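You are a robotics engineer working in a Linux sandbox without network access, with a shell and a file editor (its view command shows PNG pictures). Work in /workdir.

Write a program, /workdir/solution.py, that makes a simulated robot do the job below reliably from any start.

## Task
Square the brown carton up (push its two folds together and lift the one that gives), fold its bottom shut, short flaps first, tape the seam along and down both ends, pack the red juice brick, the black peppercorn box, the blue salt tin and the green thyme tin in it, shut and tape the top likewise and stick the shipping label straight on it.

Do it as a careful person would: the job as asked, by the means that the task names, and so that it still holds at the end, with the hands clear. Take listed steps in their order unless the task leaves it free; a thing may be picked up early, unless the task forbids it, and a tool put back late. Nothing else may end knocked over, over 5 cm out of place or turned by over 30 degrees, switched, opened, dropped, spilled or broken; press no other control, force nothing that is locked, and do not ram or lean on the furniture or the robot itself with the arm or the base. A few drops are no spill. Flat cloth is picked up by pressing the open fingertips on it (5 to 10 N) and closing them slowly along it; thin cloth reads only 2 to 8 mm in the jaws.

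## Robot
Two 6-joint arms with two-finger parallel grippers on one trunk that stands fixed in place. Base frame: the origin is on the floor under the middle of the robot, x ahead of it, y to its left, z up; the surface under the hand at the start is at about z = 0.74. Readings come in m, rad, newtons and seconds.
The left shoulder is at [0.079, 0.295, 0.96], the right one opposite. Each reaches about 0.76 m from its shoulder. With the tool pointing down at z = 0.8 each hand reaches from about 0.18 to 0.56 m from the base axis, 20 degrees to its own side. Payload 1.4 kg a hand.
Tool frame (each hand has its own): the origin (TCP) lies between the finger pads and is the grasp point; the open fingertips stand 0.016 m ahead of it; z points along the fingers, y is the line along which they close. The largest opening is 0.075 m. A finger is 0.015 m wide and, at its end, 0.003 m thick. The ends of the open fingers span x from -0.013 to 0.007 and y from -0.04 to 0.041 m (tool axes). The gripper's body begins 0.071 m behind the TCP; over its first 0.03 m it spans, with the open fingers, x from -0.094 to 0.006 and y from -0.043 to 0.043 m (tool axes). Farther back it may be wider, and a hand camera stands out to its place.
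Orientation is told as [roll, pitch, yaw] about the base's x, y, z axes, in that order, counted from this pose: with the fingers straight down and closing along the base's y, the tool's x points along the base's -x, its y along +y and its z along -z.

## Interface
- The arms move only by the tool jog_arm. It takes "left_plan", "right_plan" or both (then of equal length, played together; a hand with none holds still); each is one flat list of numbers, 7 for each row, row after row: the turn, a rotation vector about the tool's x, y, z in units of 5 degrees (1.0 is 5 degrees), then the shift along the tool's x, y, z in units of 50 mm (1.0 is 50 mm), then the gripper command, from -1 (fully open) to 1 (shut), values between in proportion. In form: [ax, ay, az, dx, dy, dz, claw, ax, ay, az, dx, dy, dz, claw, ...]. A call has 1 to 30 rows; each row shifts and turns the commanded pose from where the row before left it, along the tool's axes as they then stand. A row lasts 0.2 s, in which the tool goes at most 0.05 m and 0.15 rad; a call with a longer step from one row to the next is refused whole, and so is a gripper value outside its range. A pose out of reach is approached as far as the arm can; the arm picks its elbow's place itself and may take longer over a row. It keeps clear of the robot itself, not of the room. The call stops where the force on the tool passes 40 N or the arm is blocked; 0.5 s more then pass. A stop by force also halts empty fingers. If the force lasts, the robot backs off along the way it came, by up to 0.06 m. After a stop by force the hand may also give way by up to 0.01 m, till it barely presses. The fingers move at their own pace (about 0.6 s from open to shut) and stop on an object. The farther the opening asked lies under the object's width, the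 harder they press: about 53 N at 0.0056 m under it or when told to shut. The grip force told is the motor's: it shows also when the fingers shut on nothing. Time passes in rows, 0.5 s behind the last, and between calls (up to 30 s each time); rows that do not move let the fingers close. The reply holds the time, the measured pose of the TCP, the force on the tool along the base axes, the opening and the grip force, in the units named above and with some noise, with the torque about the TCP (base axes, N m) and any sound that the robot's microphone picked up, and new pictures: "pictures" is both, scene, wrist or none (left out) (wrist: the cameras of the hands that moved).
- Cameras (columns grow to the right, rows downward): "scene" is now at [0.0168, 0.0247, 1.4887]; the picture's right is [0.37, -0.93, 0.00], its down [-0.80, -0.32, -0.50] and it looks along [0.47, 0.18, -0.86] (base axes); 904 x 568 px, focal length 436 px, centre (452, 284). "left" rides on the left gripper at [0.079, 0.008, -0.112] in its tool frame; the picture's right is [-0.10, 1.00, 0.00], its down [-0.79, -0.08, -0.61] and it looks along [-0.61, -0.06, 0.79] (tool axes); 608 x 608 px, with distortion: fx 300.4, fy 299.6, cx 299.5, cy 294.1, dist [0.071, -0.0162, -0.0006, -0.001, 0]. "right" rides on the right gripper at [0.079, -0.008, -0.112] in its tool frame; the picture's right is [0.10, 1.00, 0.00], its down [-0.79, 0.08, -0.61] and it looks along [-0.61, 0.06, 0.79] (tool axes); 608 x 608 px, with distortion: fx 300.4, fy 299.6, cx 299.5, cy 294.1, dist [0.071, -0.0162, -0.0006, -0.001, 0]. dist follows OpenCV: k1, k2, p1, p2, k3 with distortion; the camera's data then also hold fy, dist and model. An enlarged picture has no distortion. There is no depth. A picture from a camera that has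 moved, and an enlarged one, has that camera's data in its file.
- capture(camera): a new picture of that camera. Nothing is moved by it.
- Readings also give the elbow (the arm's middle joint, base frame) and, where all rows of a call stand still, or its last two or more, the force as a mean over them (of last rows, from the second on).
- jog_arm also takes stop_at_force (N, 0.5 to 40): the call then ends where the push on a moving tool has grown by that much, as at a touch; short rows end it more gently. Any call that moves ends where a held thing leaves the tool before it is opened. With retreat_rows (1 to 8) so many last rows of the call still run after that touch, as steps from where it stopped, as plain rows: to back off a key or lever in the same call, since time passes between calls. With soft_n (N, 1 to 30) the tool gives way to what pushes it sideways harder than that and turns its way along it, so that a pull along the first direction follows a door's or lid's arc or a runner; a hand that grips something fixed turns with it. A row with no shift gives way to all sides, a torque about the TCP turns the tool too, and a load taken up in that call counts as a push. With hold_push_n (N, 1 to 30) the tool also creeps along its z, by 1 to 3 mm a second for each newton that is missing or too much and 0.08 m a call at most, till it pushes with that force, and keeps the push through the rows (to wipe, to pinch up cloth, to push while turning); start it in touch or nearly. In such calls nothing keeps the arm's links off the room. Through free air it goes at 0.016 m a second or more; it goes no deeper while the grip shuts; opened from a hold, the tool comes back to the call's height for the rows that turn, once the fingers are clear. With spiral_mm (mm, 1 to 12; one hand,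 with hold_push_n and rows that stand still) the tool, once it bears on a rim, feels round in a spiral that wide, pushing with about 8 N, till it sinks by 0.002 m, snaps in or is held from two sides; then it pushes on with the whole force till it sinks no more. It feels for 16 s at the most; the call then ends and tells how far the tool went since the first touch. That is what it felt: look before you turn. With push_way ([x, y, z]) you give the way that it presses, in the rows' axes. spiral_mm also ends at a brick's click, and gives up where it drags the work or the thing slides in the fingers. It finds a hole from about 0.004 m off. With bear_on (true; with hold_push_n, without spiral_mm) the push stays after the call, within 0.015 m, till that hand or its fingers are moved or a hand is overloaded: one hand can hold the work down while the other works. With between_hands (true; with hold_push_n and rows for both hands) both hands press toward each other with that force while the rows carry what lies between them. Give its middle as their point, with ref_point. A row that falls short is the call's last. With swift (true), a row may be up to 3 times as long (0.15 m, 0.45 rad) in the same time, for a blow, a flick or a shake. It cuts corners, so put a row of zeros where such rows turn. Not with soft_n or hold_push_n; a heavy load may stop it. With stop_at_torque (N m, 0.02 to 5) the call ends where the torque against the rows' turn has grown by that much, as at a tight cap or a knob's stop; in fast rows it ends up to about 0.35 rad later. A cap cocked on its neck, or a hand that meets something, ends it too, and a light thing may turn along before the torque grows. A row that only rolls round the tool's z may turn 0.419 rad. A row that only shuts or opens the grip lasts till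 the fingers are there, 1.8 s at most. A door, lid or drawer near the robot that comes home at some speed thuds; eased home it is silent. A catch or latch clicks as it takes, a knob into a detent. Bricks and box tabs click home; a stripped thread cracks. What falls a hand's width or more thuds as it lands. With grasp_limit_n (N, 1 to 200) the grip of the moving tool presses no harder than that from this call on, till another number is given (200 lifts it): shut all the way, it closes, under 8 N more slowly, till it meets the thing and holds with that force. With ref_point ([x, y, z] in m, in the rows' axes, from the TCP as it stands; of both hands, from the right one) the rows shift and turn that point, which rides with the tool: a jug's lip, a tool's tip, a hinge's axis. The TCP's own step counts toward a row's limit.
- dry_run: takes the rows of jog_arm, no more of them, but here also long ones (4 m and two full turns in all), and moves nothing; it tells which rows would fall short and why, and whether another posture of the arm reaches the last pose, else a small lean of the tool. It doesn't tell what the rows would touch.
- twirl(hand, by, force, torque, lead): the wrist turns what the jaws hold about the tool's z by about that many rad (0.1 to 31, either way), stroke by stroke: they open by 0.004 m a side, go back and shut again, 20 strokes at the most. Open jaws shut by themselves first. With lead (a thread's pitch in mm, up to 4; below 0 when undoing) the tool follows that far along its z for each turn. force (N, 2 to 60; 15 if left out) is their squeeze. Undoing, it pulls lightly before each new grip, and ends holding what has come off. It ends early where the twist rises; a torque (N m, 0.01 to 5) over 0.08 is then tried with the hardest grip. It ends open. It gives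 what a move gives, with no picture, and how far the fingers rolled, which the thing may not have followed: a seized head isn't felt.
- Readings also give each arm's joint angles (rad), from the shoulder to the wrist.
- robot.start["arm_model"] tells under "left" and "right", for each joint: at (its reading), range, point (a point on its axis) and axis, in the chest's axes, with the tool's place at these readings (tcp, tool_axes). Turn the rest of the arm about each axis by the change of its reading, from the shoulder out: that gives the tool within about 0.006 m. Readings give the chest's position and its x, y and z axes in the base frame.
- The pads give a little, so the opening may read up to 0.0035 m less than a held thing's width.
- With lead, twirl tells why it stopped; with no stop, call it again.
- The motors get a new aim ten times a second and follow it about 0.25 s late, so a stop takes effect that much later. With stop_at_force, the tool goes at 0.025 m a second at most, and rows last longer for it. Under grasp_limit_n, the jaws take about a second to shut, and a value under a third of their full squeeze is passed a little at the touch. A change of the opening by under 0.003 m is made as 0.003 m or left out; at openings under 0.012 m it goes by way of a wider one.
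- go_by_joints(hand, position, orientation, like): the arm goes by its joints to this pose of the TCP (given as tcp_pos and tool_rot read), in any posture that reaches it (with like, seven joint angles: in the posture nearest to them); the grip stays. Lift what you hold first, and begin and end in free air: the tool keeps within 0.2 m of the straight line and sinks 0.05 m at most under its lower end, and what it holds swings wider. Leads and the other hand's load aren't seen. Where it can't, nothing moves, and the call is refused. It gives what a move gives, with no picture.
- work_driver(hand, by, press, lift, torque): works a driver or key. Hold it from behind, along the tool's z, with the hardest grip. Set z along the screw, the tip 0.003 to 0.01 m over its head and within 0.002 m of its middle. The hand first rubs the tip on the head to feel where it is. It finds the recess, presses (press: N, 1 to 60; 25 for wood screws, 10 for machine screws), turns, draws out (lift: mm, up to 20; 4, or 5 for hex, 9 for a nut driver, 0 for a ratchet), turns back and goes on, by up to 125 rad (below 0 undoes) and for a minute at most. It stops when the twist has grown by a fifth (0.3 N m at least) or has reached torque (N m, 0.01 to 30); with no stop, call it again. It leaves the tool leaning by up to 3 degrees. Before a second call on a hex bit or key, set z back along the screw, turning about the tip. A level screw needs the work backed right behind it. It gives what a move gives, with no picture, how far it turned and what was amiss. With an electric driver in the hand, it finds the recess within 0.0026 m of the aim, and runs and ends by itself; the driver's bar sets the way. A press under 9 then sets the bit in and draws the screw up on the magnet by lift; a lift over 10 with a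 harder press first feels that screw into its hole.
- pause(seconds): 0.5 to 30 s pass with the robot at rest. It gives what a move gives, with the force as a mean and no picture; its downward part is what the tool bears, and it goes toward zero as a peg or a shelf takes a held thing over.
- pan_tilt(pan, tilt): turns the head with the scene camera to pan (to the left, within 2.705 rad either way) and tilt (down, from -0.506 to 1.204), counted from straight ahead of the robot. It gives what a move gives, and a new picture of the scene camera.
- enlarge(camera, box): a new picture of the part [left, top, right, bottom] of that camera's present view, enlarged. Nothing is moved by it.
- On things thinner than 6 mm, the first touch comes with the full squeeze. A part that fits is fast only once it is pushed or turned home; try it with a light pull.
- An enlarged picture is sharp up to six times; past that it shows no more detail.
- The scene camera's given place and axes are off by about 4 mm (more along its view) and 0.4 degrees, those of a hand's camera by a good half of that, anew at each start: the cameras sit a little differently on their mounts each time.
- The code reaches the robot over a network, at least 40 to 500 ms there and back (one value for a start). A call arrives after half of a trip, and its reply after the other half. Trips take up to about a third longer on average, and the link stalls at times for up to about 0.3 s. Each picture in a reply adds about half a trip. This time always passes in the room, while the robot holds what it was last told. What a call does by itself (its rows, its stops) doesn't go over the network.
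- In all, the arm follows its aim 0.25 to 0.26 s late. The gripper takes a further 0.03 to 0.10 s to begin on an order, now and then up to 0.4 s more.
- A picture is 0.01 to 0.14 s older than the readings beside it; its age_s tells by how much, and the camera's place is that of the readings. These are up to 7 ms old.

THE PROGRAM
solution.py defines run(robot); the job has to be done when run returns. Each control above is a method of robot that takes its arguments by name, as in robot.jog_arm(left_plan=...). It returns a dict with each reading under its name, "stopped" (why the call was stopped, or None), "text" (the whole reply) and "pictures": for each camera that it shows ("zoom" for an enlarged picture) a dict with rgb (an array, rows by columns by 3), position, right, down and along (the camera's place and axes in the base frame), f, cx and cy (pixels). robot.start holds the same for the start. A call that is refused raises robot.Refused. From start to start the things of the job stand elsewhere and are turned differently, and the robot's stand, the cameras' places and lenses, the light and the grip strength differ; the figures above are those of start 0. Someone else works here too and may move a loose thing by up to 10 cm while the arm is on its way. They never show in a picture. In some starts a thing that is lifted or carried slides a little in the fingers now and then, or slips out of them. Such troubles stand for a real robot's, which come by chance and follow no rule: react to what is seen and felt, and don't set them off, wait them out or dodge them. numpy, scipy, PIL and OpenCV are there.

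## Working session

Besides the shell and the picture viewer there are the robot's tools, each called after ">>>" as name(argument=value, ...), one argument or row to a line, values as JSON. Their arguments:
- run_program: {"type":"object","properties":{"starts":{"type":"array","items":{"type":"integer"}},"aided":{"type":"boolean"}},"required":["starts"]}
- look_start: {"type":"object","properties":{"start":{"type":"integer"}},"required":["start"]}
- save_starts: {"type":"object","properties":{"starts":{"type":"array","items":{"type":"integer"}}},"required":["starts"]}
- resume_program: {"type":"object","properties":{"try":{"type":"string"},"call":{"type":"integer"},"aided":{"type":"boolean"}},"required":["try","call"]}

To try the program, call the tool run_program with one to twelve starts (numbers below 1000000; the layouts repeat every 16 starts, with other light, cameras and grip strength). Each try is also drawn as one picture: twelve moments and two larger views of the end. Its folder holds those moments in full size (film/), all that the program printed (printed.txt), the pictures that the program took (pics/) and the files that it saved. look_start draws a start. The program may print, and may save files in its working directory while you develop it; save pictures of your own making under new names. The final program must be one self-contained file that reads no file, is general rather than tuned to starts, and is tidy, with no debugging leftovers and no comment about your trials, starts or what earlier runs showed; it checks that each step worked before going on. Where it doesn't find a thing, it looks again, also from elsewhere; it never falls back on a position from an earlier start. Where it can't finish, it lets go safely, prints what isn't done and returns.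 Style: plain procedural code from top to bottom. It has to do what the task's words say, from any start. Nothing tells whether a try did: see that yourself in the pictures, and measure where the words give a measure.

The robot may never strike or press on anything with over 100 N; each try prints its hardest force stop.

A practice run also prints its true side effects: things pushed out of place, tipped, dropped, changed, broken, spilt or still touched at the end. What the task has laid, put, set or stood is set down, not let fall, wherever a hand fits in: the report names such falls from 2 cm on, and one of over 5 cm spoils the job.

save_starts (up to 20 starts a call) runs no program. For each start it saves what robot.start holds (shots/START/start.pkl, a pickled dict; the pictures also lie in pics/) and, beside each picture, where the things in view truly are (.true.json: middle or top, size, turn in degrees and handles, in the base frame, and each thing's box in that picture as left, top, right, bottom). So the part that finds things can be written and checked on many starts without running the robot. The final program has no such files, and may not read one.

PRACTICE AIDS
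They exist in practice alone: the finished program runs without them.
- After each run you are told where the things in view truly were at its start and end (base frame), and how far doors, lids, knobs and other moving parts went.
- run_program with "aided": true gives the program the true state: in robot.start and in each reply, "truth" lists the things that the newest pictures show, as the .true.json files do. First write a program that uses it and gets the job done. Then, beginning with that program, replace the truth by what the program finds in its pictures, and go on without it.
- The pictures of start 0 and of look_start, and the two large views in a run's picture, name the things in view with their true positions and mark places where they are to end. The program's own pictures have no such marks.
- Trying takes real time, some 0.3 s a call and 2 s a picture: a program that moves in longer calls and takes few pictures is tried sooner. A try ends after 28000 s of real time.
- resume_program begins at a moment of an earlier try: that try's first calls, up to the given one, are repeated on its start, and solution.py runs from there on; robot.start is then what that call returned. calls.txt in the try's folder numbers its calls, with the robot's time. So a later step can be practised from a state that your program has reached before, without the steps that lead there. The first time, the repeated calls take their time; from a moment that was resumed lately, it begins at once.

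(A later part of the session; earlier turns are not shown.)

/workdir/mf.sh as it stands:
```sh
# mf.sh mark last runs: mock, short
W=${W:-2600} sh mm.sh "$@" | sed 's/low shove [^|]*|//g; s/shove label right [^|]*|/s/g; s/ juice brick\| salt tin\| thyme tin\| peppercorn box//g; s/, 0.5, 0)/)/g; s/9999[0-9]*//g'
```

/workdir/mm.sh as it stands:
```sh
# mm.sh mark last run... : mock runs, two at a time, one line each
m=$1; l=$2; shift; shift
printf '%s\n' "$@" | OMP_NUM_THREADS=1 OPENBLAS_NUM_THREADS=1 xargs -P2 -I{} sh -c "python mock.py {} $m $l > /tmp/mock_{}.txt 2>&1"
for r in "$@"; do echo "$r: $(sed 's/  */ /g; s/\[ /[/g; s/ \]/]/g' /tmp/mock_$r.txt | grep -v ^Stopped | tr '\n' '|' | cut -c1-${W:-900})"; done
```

```bash
cd /workdir; (sh mf.sh s2 2 120_start197 | cut -c1-500; sh mf.sh s10 99 123_start306 | cut -c1-700) > /tmp/mk.txt 2>&1 & python tidy.py; wait; cat /tmp/mk.txt; diff old/final_124.py final.py; python -m pyflakes final.py
```

```text
unused globals: ['last', 'run']
long lines: [] lines: 3437
120_start197:  opening spot [0.46 -0.08] 8 0.62|DONE [11s]|
123_start306:  spot [0.379 -0.18 0.795]| low slide_feeder [-254.6]|TROUBLE the hands cannot reach that| low slide_feeder [-254.6]|TROUBLE the hands cannot reach that| low slide_feeder [-254.6]|TROUBLE the hands cannot reach that| spot [0.379 -0.18 0.795]| low lay_label [-100.1, 1.0]|TROUBLE the hands cannot reach that|DONE [12s]|
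1551a1552,1563
> def stopping_way(C, other, steps=1):
>     """The left hand's way down to the left fold and up again, each checked in so many steps against the things and
>     these joint angles of the right arm.
>     """
>     path = np.vstack([np.linspace((0.03, 0.07), (0, 0), steps + 1), np.linspace((0, 0), (0.05, 0.08), steps + 1)[1:]])
>     stops = ways(lambda lean, toward, camera, x: [tool(lean, toward, camera, x, 0.114 + y, z) for y, z in path],
>                  (45, 50, 40), (-90, -75, -60, -45), (-90, -120, 180), (-0.03, 0, -0.06))
>     way, rating = pick('left', C, stops, 0.008, width=0, touch=['table', 'carton'], other=other,
>                        carton=stages([raised(C, skew) for skew in [58] * steps + [102] * (steps + 1)]))
>     return way[::steps], rating
> 
> 
1578,1582c1590
<     stops = ways(lambda lean, toward, camera, x: [tool(lean, toward, camera, x, 0.114 + y, z)
<                                                   for y, z in ((0.03, 0.07), (0, 0), (0.05, 0.08))],
<                  (45, 50, 40), (-90, -75, -60, -45), (-90, -120, 180), (-0.03, 0, -0.06))
<     yield pick('left', C, stops, 0.008, width=0, touch=['table', 'carton'], other=Q[7:10],
<                carton=stages([raised(C, skew) for skew in (58, 102, 102)]))
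---
>     yield stopping_way(C, Q[7:10])
1738c1746
<     W, presses, pins, stops = [way for way, _ in best(*opening_ways(C))]
---
>     W, presses, pins, _ = [way for way, _ in best(*opening_ways(C))]
1754c1762
<     push_folds(C, grip, *(C @ inv(start) @ stops))
---
>     push_folds(C, grip, *stopping_way(C, ik('right', C @ inv(start) @ W[7:10])[0], 4)[0])
3342c3350
< 
---
>     # Peeling the label off will push the feeder a little farther ahead.
3344c3352
<         return norm((STATE['at']['label'] - STATE['home']['label'])[:3, 3]) > 0.048
---
>         return norm(at(inv(STATE['home']['label']), STATE['at']['label'][:3, 3]) + 0.01 * X) > 0.048
python3.13: No module named pyflakes
```

```bash
cd /workdir; mv src src_new; cp -r old/src_124 src; sh mf.sh s10 99 123_start306 | cut -c1-500; rm -r src; mv src_new src; timeout 200 sh mf.sh s1 99 123_start306 123_start290 | cut -c1-1200; cmp solution.py old/final_124.py
```

```text
123_start306:  spot [0.379 -0.18 0.795]| low slide_feeder [-254.6]|TROUBLE the hands cannot reach that| low slide_feeder [-254.6]|TROUBLE the hands cannot reach that| low slide_feeder [-254.6]|TROUBLE the hands cannot reach that| spot [0.379 -0.18 0.795]| low lay_label [-100.1, 1.0]|TROUBLE the hands cannot reach that|DONE [12s]|
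123_start306:  feeder [0. 0.044 0.] opening [0.44 -0.105] 8| item green right [0.652 -0.04] [0.324 -0.532] (40) 1| item black right [0.574 -0.09] [0.307 -0.797] (28, 0.5, 14) 1| s item red right [0.42 -0.032] [0.395 -0.496] (0) 0.43| item blue right [0.503 -0.122] [0.059 -0.585] (0) 0.49| opening [0.44 -0.105] 8 0.64 []| gun spot [0.164 -0.559] -43 0.58 ready -68.1| opening spot [0.44 -0.105] 8 0.64| low move_carton [0.3]| move left [0.42 -0.045 0.868] 155 0.25| move left [0.42 -0.045 0.868] 155 1.0| low crease [0.2]| low run_tape [0.6, 0.6, 0.0]| gun spot [0.224 -0.586] -113 0.58 ready 1.0| low tape [1.0, 1.0, 0.4]| low tip_over [2.0, 0.2, 0.2]| tip [0.43 -0.02] 0.1| move left [0.435 -0.045 0.795] 160 0.9| move left [0.435 -0.045 0.795] 160 0.9| slot red [-0.05 0.034 0.] 0.84 right (0) 1| slot black [-0.05 -0.034 0.] 0.91 right (22) 0.03| item black right [0.307 -0.797] [0.413 -0.478] (22) 0.98| slot blue [0.035 0.034 0.] 0.98 right (15) 0.98| slot green [0.035 -0.034 0.] 0.51 right (15) 0.58| spot [0.405 -0.135 0.795]|DONE [146s]|
123_start290:  feeder [0. 0.044 0.] opening [0.46 -0.105] 0| item green right [0.652 -0.039] [0.325 -0.532] (40) 1| item black right [0.574 -0.089] [0.326 -0.779] (28, 0.5, 14) 1| s item red right [0.42 -0.031] [0.396 -0.496] (0) 0.47| item blue right [0.503 -0.121] [-0.011 -0.515] (0) 0.5| opening [0.46 -0.105] 0 0.62 []| gun spot [0.211 -0.573] -130 0.98 ready 1.0| opening spot [0.46 -0.105] 0 0.62| move left [0.405 -0.085 0.868] 155 0.5| low crease [0.2]| low run_tape [0.6, 0.6, -0.2]|TROUBLE the hands cannot reach that| move left [0.405 -0.085 0.868] 155 0.6| low run_tape [0.6, 0.6, 0.2]| low tip_over [0.9, 0.2, 0.9]| tip [0.4 -0.02] 0.1| move left [0.435 -0.045 0.795] 160 0.54| move left [0.435 -0.045 0.795] 160 0.9| slot red [-0.05 0.034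 0.] 0.84 right (0) 1| slot black [-0.05 -0.034 0.] 0.91 right (22) 0.03| item black right [0.326 -0.779] [0.255 -0.744] (22) 1| slot blue [0.035 0.034 0.] 0.98 right (15) 0.98| slot green [0.035 -0.034 0.] 0.51 right (15) 0.58| spot [0.405 -0.135 0.795]|DONE [157s]|
```

```bash
cd /workdir; cp final.py solution.py; cp final.py old/final_126.py; cp -r src old/src_126; python -c "import solution; print('ok')"; grep -c "# dev" solution.py
```

```text
ok
0
```

>>> run_program(
  starts=[348,349,350,351,354,355,357,359,360,361,362,363],
)

```text
start 348: the program ran to its end; ended at 1593 s after 909 calls; force stops 0; side effects: none; picture: runs/126_start348/film.png
truly, at the start (base frame, m): brown carton middle [0.452, 0.05, 0.742], turned -108.0 degrees; red juice brick middle [0.296, 0.224, 0.758], turned -56.0 degrees; brown carton inside top [0.408, 0.065, 0.818], turned -108.0 degrees; black peppercorn box middle [0.304, 0.352, 0.755], turned -86.0 degrees; blue salt tin middle [0.446, 0.219, 0.76], turned 30.0 degrees; green thyme tin middle [0.404, 0.384, 0.759], turned -115.0 degrees; shipping label middle [0.531, 0.364, 0.815], turned -115.0 degrees; brown carton back bottom flap middle [0.318, -0.063, 0.751], turned to 0.0 degrees (shut 90.0, open 0.0); brown carton front bottom flap middle [0.366, 0.079, 0.742], turned to 0.0 degrees (shut 90.0, open 0.0); brown carton back wall middle [0.405, -0.092, 0.751], turned to 178.0 degrees (shut 90.0, open 0.0); brown carton left bottom flap middle [0.379, 0.106, 0.748], turned to 0.0 degrees (shut 90.0, open 0.0); label feeder middle [0.554, 0.353, 0.777], turned -115.0 degrees; brown carton left wall middle [0.462, 0.079, 0.748], turned to 2.0 degrees (shut 90.0, open 0.0); brown carton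 back top flap middle [0.492, -0.121, 0.751], turned to 0.0 degrees (shut 90.0, open 0.0); brown carton front top flap middle [0.539, 0.021, 0.742], turned to 0.0 degrees (shut 90.0, open 0.0); brown carton left top flap middle [0.545, 0.051, 0.748], turned to 0.0 degrees (shut 90.0, open 0.0)
truly, at the end (base frame, m): brown carton middle [0.481, 0.036, 0.795], turned -31.0 degrees; green thyme tin middle [0.433, -0.062, 0.763], turned -146.0 degrees; shipping label middle [0.469, -0.018, 0.85], turned -118.0 degrees; red tape gun middle [0.423, -0.302, 0.769], turned 12.0 degrees; purple shallot pot middle [0.3, -0.52, 0.76], turned 90.0 degrees; blue thyme pot middle [0.375, -0.52, 0.76], turned 90.0 degrees; black vinegar pot middle [0.45, -0.52, 0.76], turned 90.0 degrees; label feeder middle [0.554, 0.353, 0.777], turned -115.0 degrees
truly, parts that move: brown carton back bottom flap turns from 90 (shut) to 0 (open) degrees: 0 at the start, -87.2 to 90.3 on the way, 90 at the end; brown carton front bottom flap turns from 90 (shut) to 0 (open) degrees: 0 at the start, -2.3 to 90.3 on the way, 90 at the end; brown carton back wall turns from 90 (shut) to 0 (open) degrees: 178 at the start, 45 to 178 on the way, 90.3 at the end; brown carton left bottom flap turns from 90 (shut) to 0 (open) degrees: 0 at the start, 0 to 96.3 on the way, 89.7 at the end; brown carton left wall turns from 90 (shut) to 0 (open) degrees: 2 at the start, 2 to 135 on the way, 89.7 at the end; brown carton back top flap turns from 90 (shut) to 0 (open) degrees: 0 at the start, -3.4 to 90.3 on the way, 90.2 at the end; brown carton front top flap turns from 90 (shut) to 0 (open) degrees: 0 at the start, -95.9 to 90.3 on the way, 90.2 at the end; brown carton left top flap turns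 from 90 (shut) to 0 (open) degrees: 0 at the start, -112.1 to 106.1 on the way, 89.9 at the end
Now finding the things.
Now making room.
Now squaring the carton up.
Now standing it bottom up.
Now folding the bottom.
Now taping the bottom.
  Setback: the hands cannot reach that.
Now turning the carton over.
Now packing.
Now folding the top.
Now taping the top.
Now putting the gun back.
Now putting the feeder back.
Now sticking the label on.

start 349: the program ran to its end; ended at 1593 s after 919 calls; force stops 0; side effects: none; picture: runs/126_start349/film.png
truly, at the start (base frame, m): brown carton middle [0.393, -0.04, 0.742], turned -73.0 degrees; red juice brick middle [0.337, 0.263, 0.758], turned -95.0 degrees; brown carton inside top [0.348, -0.054, 0.818], turned -73.0 degrees; black peppercorn box middle [0.447, 0.246, 0.755], turned -175.0 degrees; blue salt tin middle [0.377, 0.166, 0.76], turned 11.0 degrees; green thyme tin middle [0.439, 0.327, 0.759], turned -46.0 degrees; shipping label middle [0.55, 0.195, 0.815], turned -100.0 degrees; brown carton left bottom flap middle [0.301, -0.036, 0.748], turned to 0.0 degrees (shut 90.0, open 0.0); brown carton front bottom flap middle [0.306, -0.066, 0.742], turned to 0.0 degrees (shut 90.0, open 0.0); brown carton left wall middle [0.385, -0.011, 0.748], turned to 2.0 degrees (shut 90.0, open 0.0); brown carton back bottom flap middle [0.349, -0.21, 0.751], turned to 0.0 degrees (shut 90.0, open 0.0); brown carton back wall middle [0.436, -0.184, 0.751], turned to 178.0 degrees (shut 90.0, open 0.0); brown carton left top flap middle [0.469, 0.013, 0.748], turned to 0.0 degrees (shut 90.0, open 0.0); brown carton front top flap middle [0.481, -0.014, 0.742], turned to 0.0 degrees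 (shut 90.0, open 0.0); label feeder middle [0.576, 0.19, 0.777], turned -100.0 degrees; brown carton back top flap middle [0.524, -0.158, 0.751], turned to 0.0 degrees (shut 90.0, open 0.0)
truly, at the end (base frame, m): brown carton middle [0.49, 0.051, 0.795], turned -29.0 degrees; green thyme tin middle [0.451, -0.01, 0.762], turned -67.0 degrees; shipping label middle [0.478, 0.003, 0.85], turned -119.0 degrees; red tape gun middle [0.416, -0.395, 0.769], turned 16.0 degrees; purple shallot pot middle [0.3, -0.57, 0.76], turned 90.0 degrees; blue thyme pot middle [0.375, -0.57, 0.76], turned 90.0 degrees
truly, parts that move: brown carton left bottom flap turns from 90 (shut) to 0 (open) degrees: 0 at the start, -0.2 to 97.9 on the way, 89.7 at the end; brown carton front bottom flap turns from 90 (shut) to 0 (open) degrees: 0 at the start, -2.7 to 90.3 on the way, 90 at the end; brown carton left wall turns from 90 (shut) to 0 (open) degrees: 2 at the start, 2 to 135 on the way, 89.7 at the end; brown carton back bottom flap turns from 90 (shut) to 0 (open) degrees: 0 at the start, -87.6 to 90.3 on the way, 90 at the end; brown carton back wall turns from 90 (shut) to 0 (open) degrees: 178 at the start, 45 to 178 on the way, 90.3 at the end; brown carton left top flap turns from 90 (shut) to 0 (open) degrees: 0 at the start, -112.2 to 106.6 on the way, 89.9 at the end; brown carton front top flap turns from 90 (shut) to 0 (open) degrees: 0 at the start, -94.8 to 90.3 on the way, 90.2 at the end; brown carton back top flap turns from 90 (shut) to 0 (open) degrees: 0 at the start, -40.6 to 90.3 on the way, 90.2 at the end
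Now finding the things.
Now making room.
Now squaring the carton up.
Now standing it bottom up.
Now folding the bottom.
Now taping the bottom.
Now turning the carton over.
Now packing.
Now folding the top.
Now taping the top.
Now putting the gun back.
Now putting the feeder back.
Now sticking the label on.

start 350: the program ran to its end; ended at 1631 s after 952 calls; force stops 0; side effects: none; picture: runs/126_start350/film.png
truly, at the start (base frame, m): brown carton middle [0.507, 0.003, 0.742], turned -91.0 degrees; red juice brick middle [0.379, 0.316, 0.758], turned 0.0 degrees; brown carton inside top [0.46, 0.004, 0.818], turned -91.0 degrees; black peppercorn box middle [0.57, 0.315, 0.755], turned -3.0 degrees; blue salt tin middle [0.445, 0.171, 0.76], turned -84.0 degrees; green thyme tin middle [0.563, 0.219, 0.759], turned -60.0 degrees; shipping label middle [0.651, 0.18, 0.815], turned -87.0 degrees; brown carton back bottom flap middle [0.414, -0.146, 0.751], turned to 0.0 degrees (shut 90.0, open 0.0); brown carton front bottom flap middle [0.416, 0.004, 0.742], turned to 0.0 degrees (shut 90.0, open 0.0); brown carton left bottom flap middle [0.42, 0.034, 0.748], turned to 0.0 degrees (shut 90.0, open 0.0); brown carton right bottom flap middle [0.418, -0.176, 0.744], turned to -0.0 degrees (shut 90.0, open 0.0); brown carton back wall middle [0.506, -0.147, 0.751], turned to 178.0 degrees (shut 90.0, open 0.0); brown carton left wall middle [0.508, 0.033, 0.748], turned to 2.0 degrees (shut 90.0, open 0.0); brown carton left top flap middle [0.595, 0.032, 0.748], turned to 0.0 degrees (shut 90.0, open 0.0); brown carton back top flap middle [0.597, -0.148, 0.751], turned to 0.0 degrees (shut 90.0, open 0.0); brown carton front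 top flap middle [0.599, 0.002, 0.742], turned to 0.0 degrees (shut 90.0, open 0.0)
truly, at the end (base frame, m): brown carton middle [0.482, 0.06, 0.795], turned -32.0 degrees; black peppercorn box middle [0.383, -0.011, 0.762], turned -32.0 degrees; green thyme tin middle [0.431, -0.041, 0.762], turned -70.0 degrees; shipping label middle [0.472, 0.01, 0.85], turned -121.0 degrees; purple shallot pot middle [0.4, -0.57, 0.76], turned 90.0 degrees
truly, parts that move: brown carton back bottom flap turns from 90 (shut) to 0 (open) degrees: 0 at the start, -87.1 to 90.3 on the way, 90 at the end; brown carton front bottom flap turns from 90 (shut) to 0 (open) degrees: 0 at the start, -4 to 90.3 on the way, 90 at the end; brown carton left bottom flap turns from 90 (shut) to 0 (open) degrees: 0 at the start, -0.2 to 98.1 on the way, 89.7 at the end; brown carton right bottom flap turns from 90 (shut) to 0 (open) degrees: -0 at the start, -0.1 to 96.5 on the way, 89.7 at the end; brown carton back wall turns from 90 (shut) to 0 (open) degrees: 178 at the start, 45 to 178 on the way, 92.6 at the end; brown carton left wall turns from 90 (shut) to 0 (open) degrees: 2 at the start, 2 to 135 on the way, 87.4 at the end; brown carton left top flap turns from 90 (shut) to 0 (open) degrees: 0 at the start, -110.1 to 107.2 on the way, 89.9 at the end; brown carton back top flap turns from 90 (shut) to 0 (open) degrees: 0 at the start, -3.3 to 90.3 on the way, 90.2 at the end
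Now finding the things.
Now making room.
Now squaring the carton up.
Now standing it bottom up.
  Setback: the blue salt tin is not in the hand.
Now folding the bottom.
Now taping the bottom.
  Setback: the hands cannot reach that.
Now turning the carton over.
Now packing.
  Setback: out of reach.
Now folding the top.
Now taping the top.
Now putting the gun back.
Now putting the feeder back.
Now sticking the label on.

start 351: the program ran to its end; ended at 1650 s after 883 calls; force stops 0; side effects: none; picture: runs/126_start351/film.png
truly, at the start (base frame, m): brown carton middle [0.521, 0.04, 0.742], turned -93.0 degrees; red juice brick middle [0.347, 0.281, 0.758], turned 82.0 degrees; brown carton inside top [0.474, 0.043, 0.818], turned -93.0 degrees; black peppercorn box middle [0.457, 0.31, 0.755], turned 103.0 degrees; blue salt tin middle [0.431, 0.206, 0.76], turned -78.0 degrees; green thyme tin middle [0.441, 0.401, 0.759], turned 178.0 degrees; shipping label middle [0.577, 0.312, 0.815], turned -73.0 degrees; brown carton back bottom flap middle [0.421, -0.104, 0.751], turned to 0.0 degrees (shut 90.0, open 0.0); brown carton front bottom flap middle [0.43, 0.045, 0.742], turned to 0.0 degrees (shut 90.0, open 0.0); brown carton right bottom flap middle [0.424, -0.135, 0.744], turned to -0.0 degrees (shut 90.0, open 0.0); brown carton left bottom flap middle [0.435, 0.075, 0.748], turned to 0.0 degrees (shut 90.0, open 0.0); brown carton back wall middle [0.513, -0.109, 0.751], turned to 178.0 degrees (shut 90.0, open 0.0); brown carton left wall middle [0.522, 0.071, 0.748], turned to 2.0 degrees (shut 90.0, open 0.0); label feeder middle [0.602, 0.32, 0.777], turned -73.0 degrees; red tape gun middle [0.481, -0.286, 0.769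], turned 12.0 degrees; brown carton back top flap middle [0.604, -0.114, 0.751], turned to 0.0 degrees (shut 90.0, open 0.0)
truly, at the end (base frame, m): brown carton middle [0.497, 0.044, 0.795], turned -33.0 degrees; black peppercorn box middle [0.392, -0.019, 0.762], turned -43.0 degrees; green thyme tin middle [0.468, -0.068, 0.766], turned 154.0 degrees; shipping label middle [0.486, -0.005, 0.85], turned -123.0 degrees; purple shallot pot middle [0.35, -0.52, 0.76], turned 90.0 degrees; blue thyme pot middle [0.425, -0.52, 0.76], turned 90.0 degrees; red tape gun middle [0.478, -0.285, 0.769], turned 12.0 degrees
truly, parts that move: brown carton back bottom flap turns from 90 (shut) to 0 (open) degrees: 0 at the start, -87 to 90.3 on the way, 90 at the end; brown carton front bottom flap turns from 90 (shut) to 0 (open) degrees: 0 at the start, -2.2 to 90.3 on the way, 90 at the end; brown carton right bottom flap turns from 90 (shut) to 0 (open) degrees: -0 at the start, -0.1 to 97.8 on the way, 89.7 at the end; brown carton left bottom flap turns from 90 (shut) to 0 (open) degrees: 0 at the start, -0.4 to 100.4 on the way, 89.7 at the end; brown carton back wall turns from 90 (shut) to 0 (open) degrees: 178 at the start, 45 to 178 on the way, 90.4 at the end; brown carton left wall turns from 90 (shut) to 0 (open) degrees: 2 at the start, 2 to 135 on the way, 89.6 at the end; brown carton back top flap turns from 90 (shut) to 0 (open) degrees: 0 at the start, -2.3 to 90.3 on the way, 90.2 at the end; brown carton front top flap turns from 90 (shut) to 0 (open) degrees: 0 at the start, -93.8 to 90.3 on the way, 90.2 at the end
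Now finding the things.
Now making room.
Now squaring the carton up.
Now standing it bottom up.
Now folding the bottom.
Now taping the bottom.
  Setback: the hands cannot reach that.
Now turning the carton over.
Now packing.
  Setback: the black peppercorn box is not in the hand.
Now folding the top.
Now taping the top.
Now putting the gun back.
Now putting the feeder back.
Now sticking the label on.

start 354: the program ran to its end; ended at 2110 s after 1133 calls; force stops 0; side effects: none; picture: runs/126_start354/film.png
truly, at the start (base frame, m): brown carton middle [0.368, -0.245, 0.742], turned -166.0 degrees; red juice brick middle [0.421, -0.031, 0.758], turned -65.0 degrees; brown carton inside top [0.357, -0.199, 0.818], turned -166.0 degrees; black peppercorn box middle [0.576, -0.089, 0.755], turned -54.0 degrees; blue salt tin middle [0.504, -0.121, 0.76], turned 34.0 degrees; green thyme tin middle [0.653, -0.038, 0.759], turned 104.0 degrees; shipping label middle [0.627, -0.218, 0.815], turned -128.0 degrees; brown carton back wall middle [0.222, -0.28, 0.751], turned to 178.0 degrees (shut 90.0, open 0.0); brown carton left wall middle [0.397, -0.238, 0.748], turned to 2.0 degrees (shut 90.0, open 0.0); brown carton back bottom flap middle [0.2, -0.191, 0.751], turned to 0.0 degrees (shut 90.0, open 0.0); brown carton back top flap middle [0.243, -0.369, 0.751], turned to 0.0 degrees (shut 90.0, open 0.0); brown carton front bottom flap middle [0.346, -0.156, 0.742], turned to 0.0 degrees (shut 90.0, open 0.0); brown carton front top flap middle [0.389, -0.334, 0.742], turned to 0.0 degrees (shut 90.0, open 0.0); brown carton left bottom flap middle [0.376, -0.153, 0.748], turned to 0.0 degrees (shut 90.0, open 0.0); brown carton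 left top flap middle [0.417, -0.323, 0.748], turned to 0.0 degrees (shut 90.0, open 0.0); brown carton right bottom flap middle [0.172, -0.202, 0.744], turned to -0.0 degrees (shut 90.0, open 0.0)
truly, at the end (base frame, m): brown carton middle [0.439, -0.047, 0.795], turned -21.0 degrees; brown carton inside top [0.412, -0.119, 0.748], turned -21.0 degrees; blue salt tin middle [0.454, -0.103, 0.767], turned -80.0 degrees; shipping label middle [0.436, -0.097, 0.85], turned -115.0 degrees; brown carton back top flap middle [0.398, -0.155, 0.848], turned to 90.2 degrees (shut 90.0, open 0.0); brown carton back wall middle [0.385, -0.191, 0.795], turned to 90.2 degrees (shut 90.0, open 0.0); brown carton left top flap middle [0.348, -0.095, 0.844], turned to 89.9 degrees (shut 90.0, open 0.0); brown carton right top flap middle [0.476, -0.144, 0.844], turned to 89.9 degrees (shut 90.0, open 0.0); brown carton front top flap middle [0.426, -0.083, 0.848], turned to 90.2 degrees (shut 90.0, open 0.0); red tape gun middle [0.161, -0.556, 0.769], turned -42.0 degrees; leaflet middle [0.539, -0.583, 0.873], turned -138.0 degrees
truly, parts that move: brown carton back wall turns from 90 (shut) to 0 (open) degrees: 178 at the start, 45 to 178 on the way, 90.2 at the end; brown carton left wall turns from 90 (shut) to 0 (open) degrees: 2 at the start, 2 to 135 on the way, 89.8 at the end; brown carton back bottom flap turns from 90 (shut) to 0 (open) degrees: 0 at the start, -87 to 90.3 on the way, 90 at the end; brown carton back top flap turns from 90 (shut) to 0 (open) degrees: 0 at the start, -3.3 to 90.3 on the way, 90.2 at the end; brown carton front bottom flap turns from 90 (shut) to 0 (open) degrees: 0 at the start, -2.4 to 90.3 on the way, 90 at the end; brown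 carton front top flap turns from 90 (shut) to 0 (open) degrees: 0 at the start, -87.8 to 90.3 on the way, 90.2 at the end; brown carton left bottom flap turns from 90 (shut) to 0 (open) degrees: 0 at the start, -0.2 to 98.4 on the way, 89.7 at the end; brown carton left top flap turns from 90 (shut) to 0 (open) degrees: 0 at the start, -112.3 to 99.2 on the way, 89.9 at the end
Now finding the things.
Now making room.
  Setback: stopped in row 5 (right hand): the held thing left the tool; the commanded pose is now the measured one.
Now squaring the carton up.
Now standing it bottom up.
Now folding the bottom.
Now taping the bottom.
  Setback: the hands cannot reach that.
Now turning the carton over.
Now packing.
  Setback: stopped in row 5 (right hand): the held thing left the tool; the commanded pose is now the measured one.
Now folding the top.
Now taping the top.
Now putting the gun back.
Now putting the feeder back.
Now sticking the label on.

start 355: the program ran to its end; ended at 1682 s after 925 calls; force stops 0; side effects: none; picture: runs/126_start355/film.png
truly, at the start (base frame, m): brown carton middle [0.394, -0.03, 0.742], turned 7.0 degrees; red juice brick middle [0.422, 0.218, 0.758], turned 29.0 degrees; brown carton inside top [0.399, -0.077, 0.818], turned 7.0 degrees; black peppercorn box middle [0.312, 0.229, 0.755], turned -145.0 degrees; blue salt tin middle [0.491, 0.33, 0.76], turned -139.0 degrees; green thyme tin middle [0.337, 0.319, 0.759], turned -91.0 degrees; shipping label middle [0.535, 0.189, 0.815], turned -89.0 degrees; brown carton left wall middle [0.364, -0.034, 0.748], turned to 2.0 degrees (shut 90.0, open 0.0); brown carton left bottom flap middle [0.374, -0.121, 0.748], turned to 0.0 degrees (shut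 90.0, open 0.0); brown carton left top flap middle [0.354, 0.053, 0.748], turned to 0.0 degrees (shut 90.0, open 0.0); brown carton front bottom flap middle [0.404, -0.121, 0.742], turned to 0.0 degrees (shut 90.0, open 0.0); brown carton front top flap middle [0.383, 0.06, 0.742], turned to 0.0 degrees (shut 90.0, open 0.0); label feeder middle [0.561, 0.189, 0.777], turned -89.0 degrees; brown carton back top flap middle [0.532, 0.078, 0.751], turned to 0.0 degrees (shut 90.0, open 0.0); brown carton back wall middle [0.543, -0.013, 0.751], turned to 178.0 degrees (shut 90.0, open 0.0); brown carton back bottom flap middle [0.553, -0.104, 0.751], turned to 0.0 degrees (shut 90.0, open 0.0)
truly, at the end (base frame, m): brown carton middle [0.481, 0.042, 0.795], turned -27.0 degrees; green thyme tin middle [0.465, -0.074, 0.766], turned -107.0 degrees; shipping label middle [0.477, -0.01, 0.851], turned -116.0 degrees
truly, parts that move: brown carton left wall turns from 90 (shut) to 0 (open) degrees: 2 at the start, 2 to 135 on the way, 87.4 at the end; brown carton left bottom flap turns from 90 (shut) to 0 (open) degrees: 0 at the start, 0 to 104 on the way, 89.7 at the end; brown carton left top flap turns from 90 (shut) to 0 (open) degrees: 0 at the start, -110.7 to 104.8 on the way, 89.9 at the end; brown carton front bottom flap turns from 90 (shut) to 0 (open) degrees: 0 at the start, -2.4 to 90.3 on the way, 90 at the end; brown carton front top flap turns from 90 (shut) to 0 (open) degrees: 0 at the start, -92 to 90.3 on the way, 90.2 at the end; brown carton back top flap turns from 90 (shut) to 0 (open) degrees: 0 at the start, -3.1 to 90.3 on the way, 90.2 at the end; brown carton back wall turns from 90 (shut) to 0 (open) degrees: 178 at the start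, 45 to 178 on the way, 92.6 at the end; brown carton back bottom flap turns from 90 (shut) to 0 (open) degrees: 0 at the start, -86.8 to 90.3 on the way, 90 at the end
Now finding the things.
Now making room.
Now squaring the carton up.
  Setback: the walls do not give.
Now standing it bottom up.
Now folding the bottom.
Now taping the bottom.
Now turning the carton over.
Now packing.
Now folding the top.
Now taping the top.
Now putting the gun back.
Now putting the feeder back.
Now sticking the label on.

start 357: the program ran to its end; ended at 1487 s after 920 calls; force stops 0; side effects: none; picture: runs/126_start357/film.png
truly, at the start (base frame, m): brown carton middle [0.355, 0.0, 0.742], turned -90.0 degrees; red juice brick middle [0.269, 0.156, 0.758], turned -179.0 degrees; brown carton inside top [0.308, 0.0, 0.818], turned -90.0 degrees; black peppercorn box middle [0.411, 0.278, 0.755], turned 103.0 degrees; blue salt tin middle [0.408, 0.142, 0.76], turned 12.0 degrees; green thyme tin middle [0.258, 0.366, 0.759], turned -17.0 degrees; shipping label middle [0.5, 0.2, 0.815], turned -90.0 degrees; brown carton left bottom flap middle [0.268, 0.03, 0.748], turned to 0.0 degrees (shut 90.0, open 0.0); brown carton front bottom flap middle [0.264, 0.0, 0.742], turned to 0.0 degrees (shut 90.0, open 0.0); brown carton left wall middle [0.355, 0.03, 0.748], turned to 2.0 degrees (shut 90.0, open 0.0); brown carton back bottom flap middle [0.264, -0.15, 0.751], turned to 0.0 degrees (shut 90.0, open 0.0); brown carton back wall middle [0.355, -0.15, 0.751], turned to 178.0 degrees (shut 90.0, open 0.0); brown carton left top flap middle [0.442, 0.03, 0.748], turned to 0.0 degrees (shut 90.0, open 0.0); brown carton front top flap middle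 [0.446, 0.0, 0.742], turned to 0.0 degrees (shut 90.0, open 0.0); brown carton back top flap middle [0.446, -0.15, 0.751], turned to 0.0 degrees (shut 90.0, open 0.0); label feeder middle [0.526, 0.2, 0.777], turned -90.0 degrees
truly, at the end (base frame, m): brown carton middle [0.409, -0.094, 0.795], turned 151.0 degrees; red juice brick middle [0.413, 0.028, 0.765], turned 142.0 degrees; black peppercorn box middle [0.374, -0.029, 0.762], turned -39.0 degrees; blue salt tin middle [0.479, -0.003, 0.766], turned 103.0 degrees; green thyme tin middle [0.446, -0.062, 0.765], turned 54.0 degrees; shipping label middle [0.466, -0.004, 0.85], turned -118.0 degrees; red tape gun middle [0.402, -0.381, 0.769], turned 11.0 degrees; blue thyme pot middle [0.325, -0.57, 0.76], turned 90.0 degrees; purple shallot pot middle [0.25, -0.57, 0.76], turned 90.0 degrees
truly, parts that move: brown carton left bottom flap turns from 90 (shut) to 0 (open) degrees: 0 at the start, -0.4 to 100.9 on the way, 89.7 at the end; brown carton front bottom flap turns from 90 (shut) to 0 (open) degrees: 0 at the start, -1.6 to 90.3 on the way, 90 at the end; brown carton left wall turns from 90 (shut) to 0 (open) degrees: 2 at the start, 2 to 135 on the way, 87.4 at the end; brown carton back bottom flap turns from 90 (shut) to 0 (open) degrees: 0 at the start, -87.4 to 90.3 on the way, 90 at the end; brown carton back wall turns from 90 (shut) to 0 (open) degrees: 178 at the start, 45 to 178 on the way, 92.6 at the end; brown carton left top flap turns from 90 (shut) to 0 (open) degrees: 0 at the start, -4 to 96.6 on the way, 89.9 at the end; brown carton front top flap turns from 90 (shut) to 0 (open) degrees: 0 at the start, -0.6 to 90.3 on the way, 90.2 at the end; brown carton back top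 flap turns from 90 (shut) to 0 (open) degrees: 0 at the start, -92.3 to 90.3 on the way, 90.2 at the end
Now finding the things.
Now making room.
Now squaring the carton up.
Now standing it bottom up.
Now folding the bottom.
  Setback: stopped in row 6 (left hand): the arm was blocked; the commanded pose is now the measured one.
Now taping the bottom.
Now turning the carton over.
Now packing.
Now folding the top.
Now taping the top.
Now putting the gun back.
Now putting the feeder back.
Now sticking the label on.

start 359: the program ran to its end; ended at 1369 s after 879 calls; force stops 0; side effects: none; picture: runs/126_start359/film.png
truly, at the start (base frame, m): brown carton middle [0.391, -0.005, 0.742], turned -87.0 degrees; red juice brick middle [0.306, 0.318, 0.758], turned 68.0 degrees; brown carton inside top [0.344, -0.008, 0.818], turned -87.0 degrees; black peppercorn box middle [0.524, 0.302, 0.755], turned 74.0 degrees; blue salt tin middle [0.318, 0.199, 0.76], turned 167.0 degrees; green thyme tin middle [0.189, 0.181, 0.759], turned -144.0 degrees; shipping label middle [0.549, 0.151, 0.815], turned -92.0 degrees; brown carton left bottom flap middle [0.302, 0.021, 0.748], turned to 0.0 degrees (shut 90.0, open 0.0); brown carton front bottom flap middle [0.3, -0.01, 0.742], turned to 0.0 degrees (shut 90.0, open 0.0); brown carton back bottom flap middle [0.307, -0.159, 0.751], turned to 0.0 degrees (shut 90.0, open 0.0); brown carton left wall middle [0.39, 0.025, 0.748], turned to 2.0 degrees (shut 90.0, open 0.0); brown carton back wall middle [0.398, -0.155, 0.751], turned to 178.0 degrees (shut 90.0, open 0.0); brown carton left top flap middle [0.477, 0.029, 0.748], turned to 0.0 degrees (shut 90.0, open 0.0); brown carton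 front top flap middle [0.482, -0.001, 0.742], turned to 0.0 degrees (shut 90.0, open 0.0); brown carton back top flap middle [0.489, -0.151, 0.751], turned to 0.0 degrees (shut 90.0, open 0.0); label feeder middle [0.575, 0.15, 0.777], turned -92.0 degrees
truly, at the end (base frame, m): brown carton middle [0.473, 0.035, 0.795], turned -32.0 degrees; green thyme tin middle [0.449, -0.073, 0.766], turned 75.0 degrees; shipping label middle [0.461, -0.013, 0.85], turned -121.0 degrees; red tape gun middle [0.399, -0.369, 0.769], turned 23.0 degrees; blue thyme pot middle [0.325, -0.57, 0.76], turned 90.0 degrees; purple shallot pot middle [0.25, -0.57, 0.76], turned 90.0 degrees
truly, parts that move: brown carton left bottom flap turns from 90 (shut) to 0 (open) degrees: 0 at the start, -0.5 to 97.9 on the way, 89.7 at the end; brown carton front bottom flap turns from 90 (shut) to 0 (open) degrees: 0 at the start, -6.6 to 90.3 on the way, 90 at the end; brown carton back bottom flap turns from 90 (shut) to 0 (open) degrees: 0 at the start, -88.2 to 90.3 on the way, 90 at the end; brown carton left wall turns from 90 (shut) to 0 (open) degrees: 2 at the start, 2 to 135 on the way, 89.9 at the end; brown carton back wall turns from 90 (shut) to 0 (open) degrees: 178 at the start, 45 to 178 on the way, 90.1 at the end; brown carton left top flap turns from 90 (shut) to 0 (open) degrees: 0 at the start, -112.4 to 106.5 on the way, 89.9 at the end; brown carton front top flap turns from 90 (shut) to 0 (open) degrees: 0 at the start, -89.8 to 90.3 on the way, 90.2 at the end; brown carton back top flap turns from 90 (shut) to 0 (open) degrees: 0 at the start, -0.5 to 90.3 on the way, 90.2 at the end
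Now finding the things.
Now making room.
Now squaring the carton up.
Now standing it bottom up.
Now folding the bottom.
  Setback: stopped in row 6 (left hand): the arm was blocked; the commanded pose is now the measured one.
  Setback: stopped in row 5 (left hand): the arm was blocked; the commanded pose is now the measured one.
Now taping the bottom.
Now turning the carton over.
Now packing.
Now folding the top.
Now taping the top.
Now putting the gun back.
Now putting the feeder back.
Now sticking the label on.

start 360: the program ran to its end; ended at 2377 s after 1354 calls; force stops 0; side effects: none; picture: runs/126_start360/film.png
truly, at the start (base frame, m): brown carton middle [0.251, -0.18, 0.742], turned -135.0 degrees; red juice brick middle [0.415, -0.086, 0.758], turned 83.0 degrees; brown carton inside top [0.218, -0.147, 0.818], turned -135.0 degrees; black peppercorn box middle [0.42, 0.15, 0.755], turned -49.0 degrees; blue salt tin middle [0.529, -0.017, 0.76], turned 35.0 degrees; green thyme tin middle [0.366, -0.004, 0.759], turned -91.0 degrees; shipping label middle [0.495, -0.142, 0.815], turned -135.0 degrees; brown carton left bottom flap middle [0.21, -0.097, 0.748], turned to 0.0 degrees (shut 90.0, open 0.0); brown carton front bottom flap middle [0.186, -0.116, 0.742], turned to 0.0 degrees (shut 90.0, open 0.0); brown carton front top flap middle [0.316, -0.245, 0.742], turned to 0.0 degrees (shut 90.0, open 0.0); brown carton left top flap middle [0.334, -0.221, 0.748], turned to 0.0 degrees (shut 90.0, open 0.0); brown carton back top flap middle [0.21, -0.351, 0.751], turned to 0.0 degrees (shut 90.0, open 0.0); brown carton left wall middle [0.272, -0.159, 0.748], turned to 2.0 degrees (shut 90.0, open 0.0);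 brown carton back wall middle [0.145, -0.286, 0.751], turned to 178.0 degrees (shut 90.0, open 0.0); brown carton back bottom flap middle [0.08, -0.222, 0.751], turned to 0.0 degrees (shut 90.0, open 0.0); label feeder middle [0.513, -0.16, 0.777], turned -135.0 degrees
truly, at the end (base frame, m): brown carton middle [0.475, 0.095, 0.795], turned -33.0 degrees; red juice brick middle [0.403, 0.083, 0.765], turned -33.0 degrees; brown carton inside top [0.433, 0.031, 0.748], turned -33.0 degrees; black peppercorn box middle [0.368, 0.032, 0.762], turned -33.0 degrees; green thyme tin middle [0.431, -0.011, 0.765], turned -141.0 degrees; shipping label middle [0.459, 0.051, 0.85], turned -120.0 degrees; leaflet middle [0.455, -0.533, 0.873], turned -135.0 degrees
truly, parts that move: brown carton left bottom flap turns from 90 (shut) to 0 (open) degrees: 0 at the start, 0 to 99.2 on the way, 89.7 at the end; brown carton front bottom flap turns from 90 (shut) to 0 (open) degrees: 0 at the start, -1.6 to 90.3 on the way, 90 at the end; brown carton front top flap turns from 90 (shut) to 0 (open) degrees: 0 at the start, -93.5 to 90.3 on the way, 90.2 at the end; brown carton left top flap turns from 90 (shut) to 0 (open) degrees: 0 at the start, -111.4 to 100.7 on the way, 89.9 at the end; brown carton back top flap turns from 90 (shut) to 0 (open) degrees: 0 at the start, -4.5 to 90.3 on the way, 90.2 at the end; brown carton left wall turns from 90 (shut) to 0 (open) degrees: 2 at the start, 2 to 135 on the way, 90.1 at the end; brown carton back wall turns from 90 (shut) to 0 (open) degrees: 178 at the start, 45 to 178 on the way, 89.9 at the end; brown carton back bottom flap turns from 90 (shut) to 0 (open) degrees: 0 at the start, -88.8 to 90.3 on the way,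 90 at the end
Now finding the things.
Now making room.
  Setback: stopped in row 2 (right hand): the arm was blocked (hand on something outside); the commanded pose is now the measured one.
  Setback: stopped in row 2 (right hand): the arm was blocked (hand on something outside); the commanded pose is now the measured one.
  Setback: the hand does not get down on the black peppercorn box.
  Setback: the hands cannot reach that.
Now squaring the carton up.
Now standing it bottom up.
Now folding the bottom.
Now taping the bottom.
  Setback: the hands cannot reach that.
Now turning the carton over.
Now packing.
  Setback: the hands cannot reach that.
  Setback: stopped in row 5 (right hand): the held thing left the tool; the commanded pose is now the measured one.
Now folding the top.
Now taping the top.
Now putting the gun back.
Now putting the feeder back.
Now sticking the label on.

start 361: the program ran to its end; ended at 2276 s after 1314 calls; force stops 0; side effects: none; picture: runs/126_start361/film.png
truly, at the start (base frame, m): brown carton middle [0.251, -0.18, 0.742], turned -135.0 degrees; red juice brick middle [0.53, 0.056, 0.758], turned -106.0 degrees; brown carton inside top [0.218, -0.147, 0.818], turned -135.0 degrees; black peppercorn box middle [0.285, 0.013, 0.755], turned 167.0 degrees; blue salt tin middle [0.408, 0.167, 0.76], turned 38.0 degrees; green thyme tin middle [0.431, -0.234, 0.759], turned 127.0 degrees; shipping label middle [0.495, -0.142, 0.815], turned -135.0 degrees; brown carton left top flap middle [0.334, -0.221, 0.748], turned to 0.0 degrees (shut 90.0, open 0.0); brown carton front top flap middle [0.316, -0.245, 0.742], turned to 0.0 degrees (shut 90.0, open 0.0); brown carton left wall middle [0.272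, -0.159, 0.748], turned to 2.0 degrees (shut 90.0, open 0.0); label feeder middle [0.513, -0.16, 0.777], turned -135.0 degrees; brown carton left bottom flap middle [0.21, -0.097, 0.748], turned to 0.0 degrees (shut 90.0, open 0.0); brown carton back top flap middle [0.21, -0.351, 0.751], turned to 0.0 degrees (shut 90.0, open 0.0); brown carton front bottom flap middle [0.186, -0.116, 0.742], turned to 0.0 degrees (shut 90.0, open 0.0); brown carton back wall middle [0.145, -0.286, 0.751], turned to 178.0 degrees (shut 90.0, open 0.0); leaflet middle [0.455, -0.533, 0.873], turned -135.0 degrees
truly, at the end (base frame, m): brown carton middle [0.402, -0.046, 0.795], turned 152.0 degrees; black peppercorn box middle [0.374, 0.014, 0.762], turned 154.0 degrees; green thyme tin middle [0.437, -0.02, 0.765], turned 143.0 degrees; shipping label middle [0.446, 0.056, 0.85], turned -114.0 degrees; leaflet middle [0.467, -0.545, 0.873], turned -140.0 degrees
truly, parts that move: brown carton left top flap turns from 90 (shut) to 0 (open) degrees: 0 at the start, -5.4 to 90 on the way, 89.9 at the end; brown carton front top flap turns from 90 (shut) to 0 (open) degrees: 0 at the start, -0.2 to 90.3 on the way, 90.2 at the end; brown carton left wall turns from 90 (shut) to 0 (open) degrees: 2 at the start, 2 to 135 on the way, 87.5 at the end; brown carton left bottom flap turns from 90 (shut) to 0 (open) degrees: 0 at the start, 0 to 92.3 on the way, 89.7 at the end; brown carton back top flap turns from 90 (shut) to 0 (open) degrees: 0 at the start, -94.6 to 90.3 on the way, 90.2 at the end; brown carton front bottom flap turns from 90 (shut) to 0 (open) degrees: 0 at the start, -7.9 to 90.3 on the way, 90 at the end; brown carton back wall turns from 90 (shut) to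 0 (open) degrees: 178 at the start, 45 to 178 on the way, 92.5 at the end; brown carton back bottom flap turns from 90 (shut) to 0 (open) degrees: 0 at the start, -88.4 to 90.3 on the way, 90 at the end
Now finding the things.
Now making room.
  Setback: stopped in row 5 (right hand): the arm was blocked (hand on something outside); the commanded pose is now the measured one.
Now squaring the carton up.
Now standing it bottom up.
Now folding the bottom.
Now taping the bottom.
  Setback: the hands cannot reach that.
Now turning the carton over.
Now packing.
Now folding the top.
  Setback: the hands cannot reach that.
Now taping the top.
Now putting the gun back.
Now putting the feeder back.
Now sticking the label on.

start 362: the program ran to its end; ended at 1404 s after 908 calls; force stops 0; side effects: none; picture: runs/126_start362/film.png
truly, at the start (base frame, m): brown carton middle [0.355, 0.0, 0.742], turned -90.0 degrees; red juice brick middle [0.311, 0.171, 0.758], turned 97.0 degrees; brown carton inside top [0.308, 0.0, 0.818], turned -90.0 degrees; black peppercorn box middle [0.47, 0.322, 0.755], turned 13.0 degrees; blue salt tin middle [0.259, 0.268, 0.76], turned -166.0 degrees; green thyme tin middle [0.357, 0.312, 0.759], turned 158.0 degrees; shipping label middle [0.5, 0.2, 0.815], turned -90.0 degrees; brown carton front bottom flap middle [0.264, 0.0, 0.742], turned to 0.0 degrees (shut 90.0, open 0.0); brown carton left bottom flap middle [0.268, 0.03, 0.748], turned to 0.0 degrees (shut 90.0, open 0.0); brown carton back bottom flap middle [0.264, -0.15, 0.751], turned to 0.0 degrees (shut 90.0, open 0.0); brown carton left wall middle [0.355, 0.03, 0.748], turned to 2.0 degrees (shut 90.0, open 0.0); brown carton back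 wall middle [0.355, -0.15, 0.751], turned to 178.0 degrees (shut 90.0, open 0.0); brown carton left top flap middle [0.442, 0.03, 0.748], turned to 0.0 degrees (shut 90.0, open 0.0); brown carton front top flap middle [0.446, 0.0, 0.742], turned to 0.0 degrees (shut 90.0, open 0.0); brown carton back top flap middle [0.446, -0.15, 0.751], turned to 0.0 degrees (shut 90.0, open 0.0); label feeder middle [0.526, 0.2, 0.777], turned -90.0 degrees
truly, at the end (base frame, m): brown carton middle [0.399, -0.093, 0.795], turned 144.0 degrees; black peppercorn box middle [0.382, -0.026, 0.762], turned -35.0 degrees; green thyme tin middle [0.441, -0.066, 0.765], turned 123.0 degrees; shipping label middle [0.471, -0.012, 0.85], turned -125.0 degrees; red tape gun middle [0.403, -0.381, 0.769], turned 11.0 degrees; blue thyme pot middle [0.325, -0.57, 0.76], turned 90.0 degrees; purple shallot pot middle [0.25, -0.57, 0.76], turned 90.0 degrees; black vinegar pot middle [0.4, -0.57, 0.76], turned 90.0 degrees
truly, parts that move: brown carton front bottom flap turns from 90 (shut) to 0 (open) degrees: 0 at the start, -2.9 to 90.3 on the way, 90 at the end; brown carton left bottom flap turns from 90 (shut) to 0 (open) degrees: 0 at the start, -0.2 to 100.2 on the way, 89.7 at the end; brown carton back bottom flap turns from 90 (shut) to 0 (open) degrees: 0 at the start, -87.4 to 90.3 on the way, 90 at the end; brown carton left wall turns from 90 (shut) to 0 (open) degrees: 2 at the start, 2 to 135 on the way, 87.4 at the end; brown carton back wall turns from 90 (shut) to 0 (open) degrees: 178 at the start, 45 to 178 on the way, 92.6 at the end; brown carton left top flap turns from 90 (shut) to 0 (open) degrees: 0 at the start, -4.1 to 96.1 on the way, 89.9 at the end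; brown carton front top flap turns from 90 (shut) to 0 (open) degrees: 0 at the start, -0.5 to 90.3 on the way, 90.2 at the end; brown carton back top flap turns from 90 (shut) to 0 (open) degrees: 0 at the start, -88.7 to 90.3 on the way, 90.2 at the end
Now finding the things.
Now making room.
Now squaring the carton up.
Now standing it bottom up.
Now folding the bottom.
  Setback: the hands cannot reach that.
Now taping the bottom.
Now turning the carton over.
Now packing.
Now folding the top.
Now taping the top.
Now putting the gun back.
Now putting the feeder back.
Now sticking the label on.

start 363: the program ran to its end; ended at 1501 s after 993 calls; force stops 0; side effects: none; picture: runs/126_start363/film.png
truly, at the start (base frame, m): brown carton middle [0.405, 0.05, 0.742], turned -90.0 degrees; red juice brick middle [0.497, 0.362, 0.758], turned -11.0 degrees; brown carton inside top [0.358, 0.05, 0.818], turned -90.0 degrees; black peppercorn box middle [0.27, 0.383, 0.755], turned 103.0 degrees; blue salt tin middle [0.415, 0.213, 0.76], turned -22.0 degrees; green thyme tin middle [0.334, 0.237, 0.759], turned -35.0 degrees; shipping label middle [0.55, 0.25, 0.815], turned -90.0 degrees; brown carton back bottom flap middle [0.314, -0.1, 0.751], turned to 0.0 degrees (shut 90.0, open 0.0); brown carton front bottom flap middle [0.314, 0.05, 0.742], turned to 0.0 degrees (shut 90.0, open 0.0); brown carton left bottom flap middle [0.318, 0.08, 0.748], turned to 0.0 degrees (shut 90.0, open 0.0); brown carton back wall middle [0.405, -0.1, 0.751], turned to 178.0 degrees (shut 90.0, open 0.0); brown carton left wall middle [0.405, 0.08, 0.748], turned to 2.0 degrees (shut 90.0, open 0.0); brown carton back top flap middle [0.496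, -0.1, 0.751], turned to 0.0 degrees (shut 90.0, open 0.0); brown carton front top flap middle [0.496, 0.05, 0.742], turned to 0.0 degrees (shut 90.0, open 0.0); brown carton left top flap middle [0.492, 0.08, 0.748], turned to 0.0 degrees (shut 90.0, open 0.0); label feeder middle [0.576, 0.25, 0.777], turned -90.0 degrees
truly, at the end (base frame, m): brown carton middle [0.476, 0.025, 0.795], turned -33.0 degrees; green thyme tin middle [0.436, -0.07, 0.765], turned -115.0 degrees; shipping label middle [0.463, -0.023, 0.85], turned -122.0 degrees; purple shallot pot middle [0.3, -0.52, 0.76], turned 90.0 degrees; red tape gun middle [0.452, -0.333, 0.769], turned 10.0 degrees; blue thyme pot middle [0.375, -0.52, 0.76], turned 90.0 degrees; brown carton back top flap middle [0.415, -0.073, 0.848], turned to 90.2 degrees (shut 90.0, open 0.0); black vinegar pot middle [0.45, -0.52, 0.76], turned 90.0 degrees; green chives pot middle [0.3, -0.595, 0.76], turned 90.0 degrees
truly, parts that move: brown carton back bottom flap turns from 90 (shut) to 0 (open) degrees: 0 at the start, -86.7 to 90.3 on the way, 90 at the end; brown carton front bottom flap turns from 90 (shut) to 0 (open) degrees: 0 at the start, -2.3 to 90.3 on the way, 90 at the end; brown carton left bottom flap turns from 90 (shut) to 0 (open) degrees: 0 at the start, 0 to 105.9 on the way, 89.7 at the end; brown carton back wall turns from 90 (shut) to 0 (open) degrees: 178 at the start, 45 to 178 on the way, 90.7 at the end; brown carton left wall turns from 90 (shut) to 0 (open) degrees: 2 at the start, 2 to 135 on the way, 89.3 at the end; brown carton back top flap turns from 90 (shut) to 0 (open) degrees: 0 at the start, -1.6 to 90.3 on the way, 90.2 at the end; brown carton front top flap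 turns from 90 (shut) to 0 (open) degrees: 0 at the start, -95.6 to 90.3 on the way, 90.2 at the end; brown carton left top flap turns from 90 (shut) to 0 (open) degrees: 0 at the start, -111.5 to 107.4 on the way, 89.9 at the end
Now finding the things.
Now making room.
Now squaring the carton up.
Now standing it bottom up.
Now folding the bottom.
Now taping the bottom.
Now turning the carton over.
Now packing.
  Setback: the hand does not get down on the red juice brick.
  Setback: the hand does not get down on the red juice brick.
  Setback: the hand does not get down on the red juice brick.
  Setback: the green thyme tin is not in the hand.
Now folding the top.
Now taping the top.
Now putting the gun back.
Now putting the feeder back.
Now sticking the label on.
```

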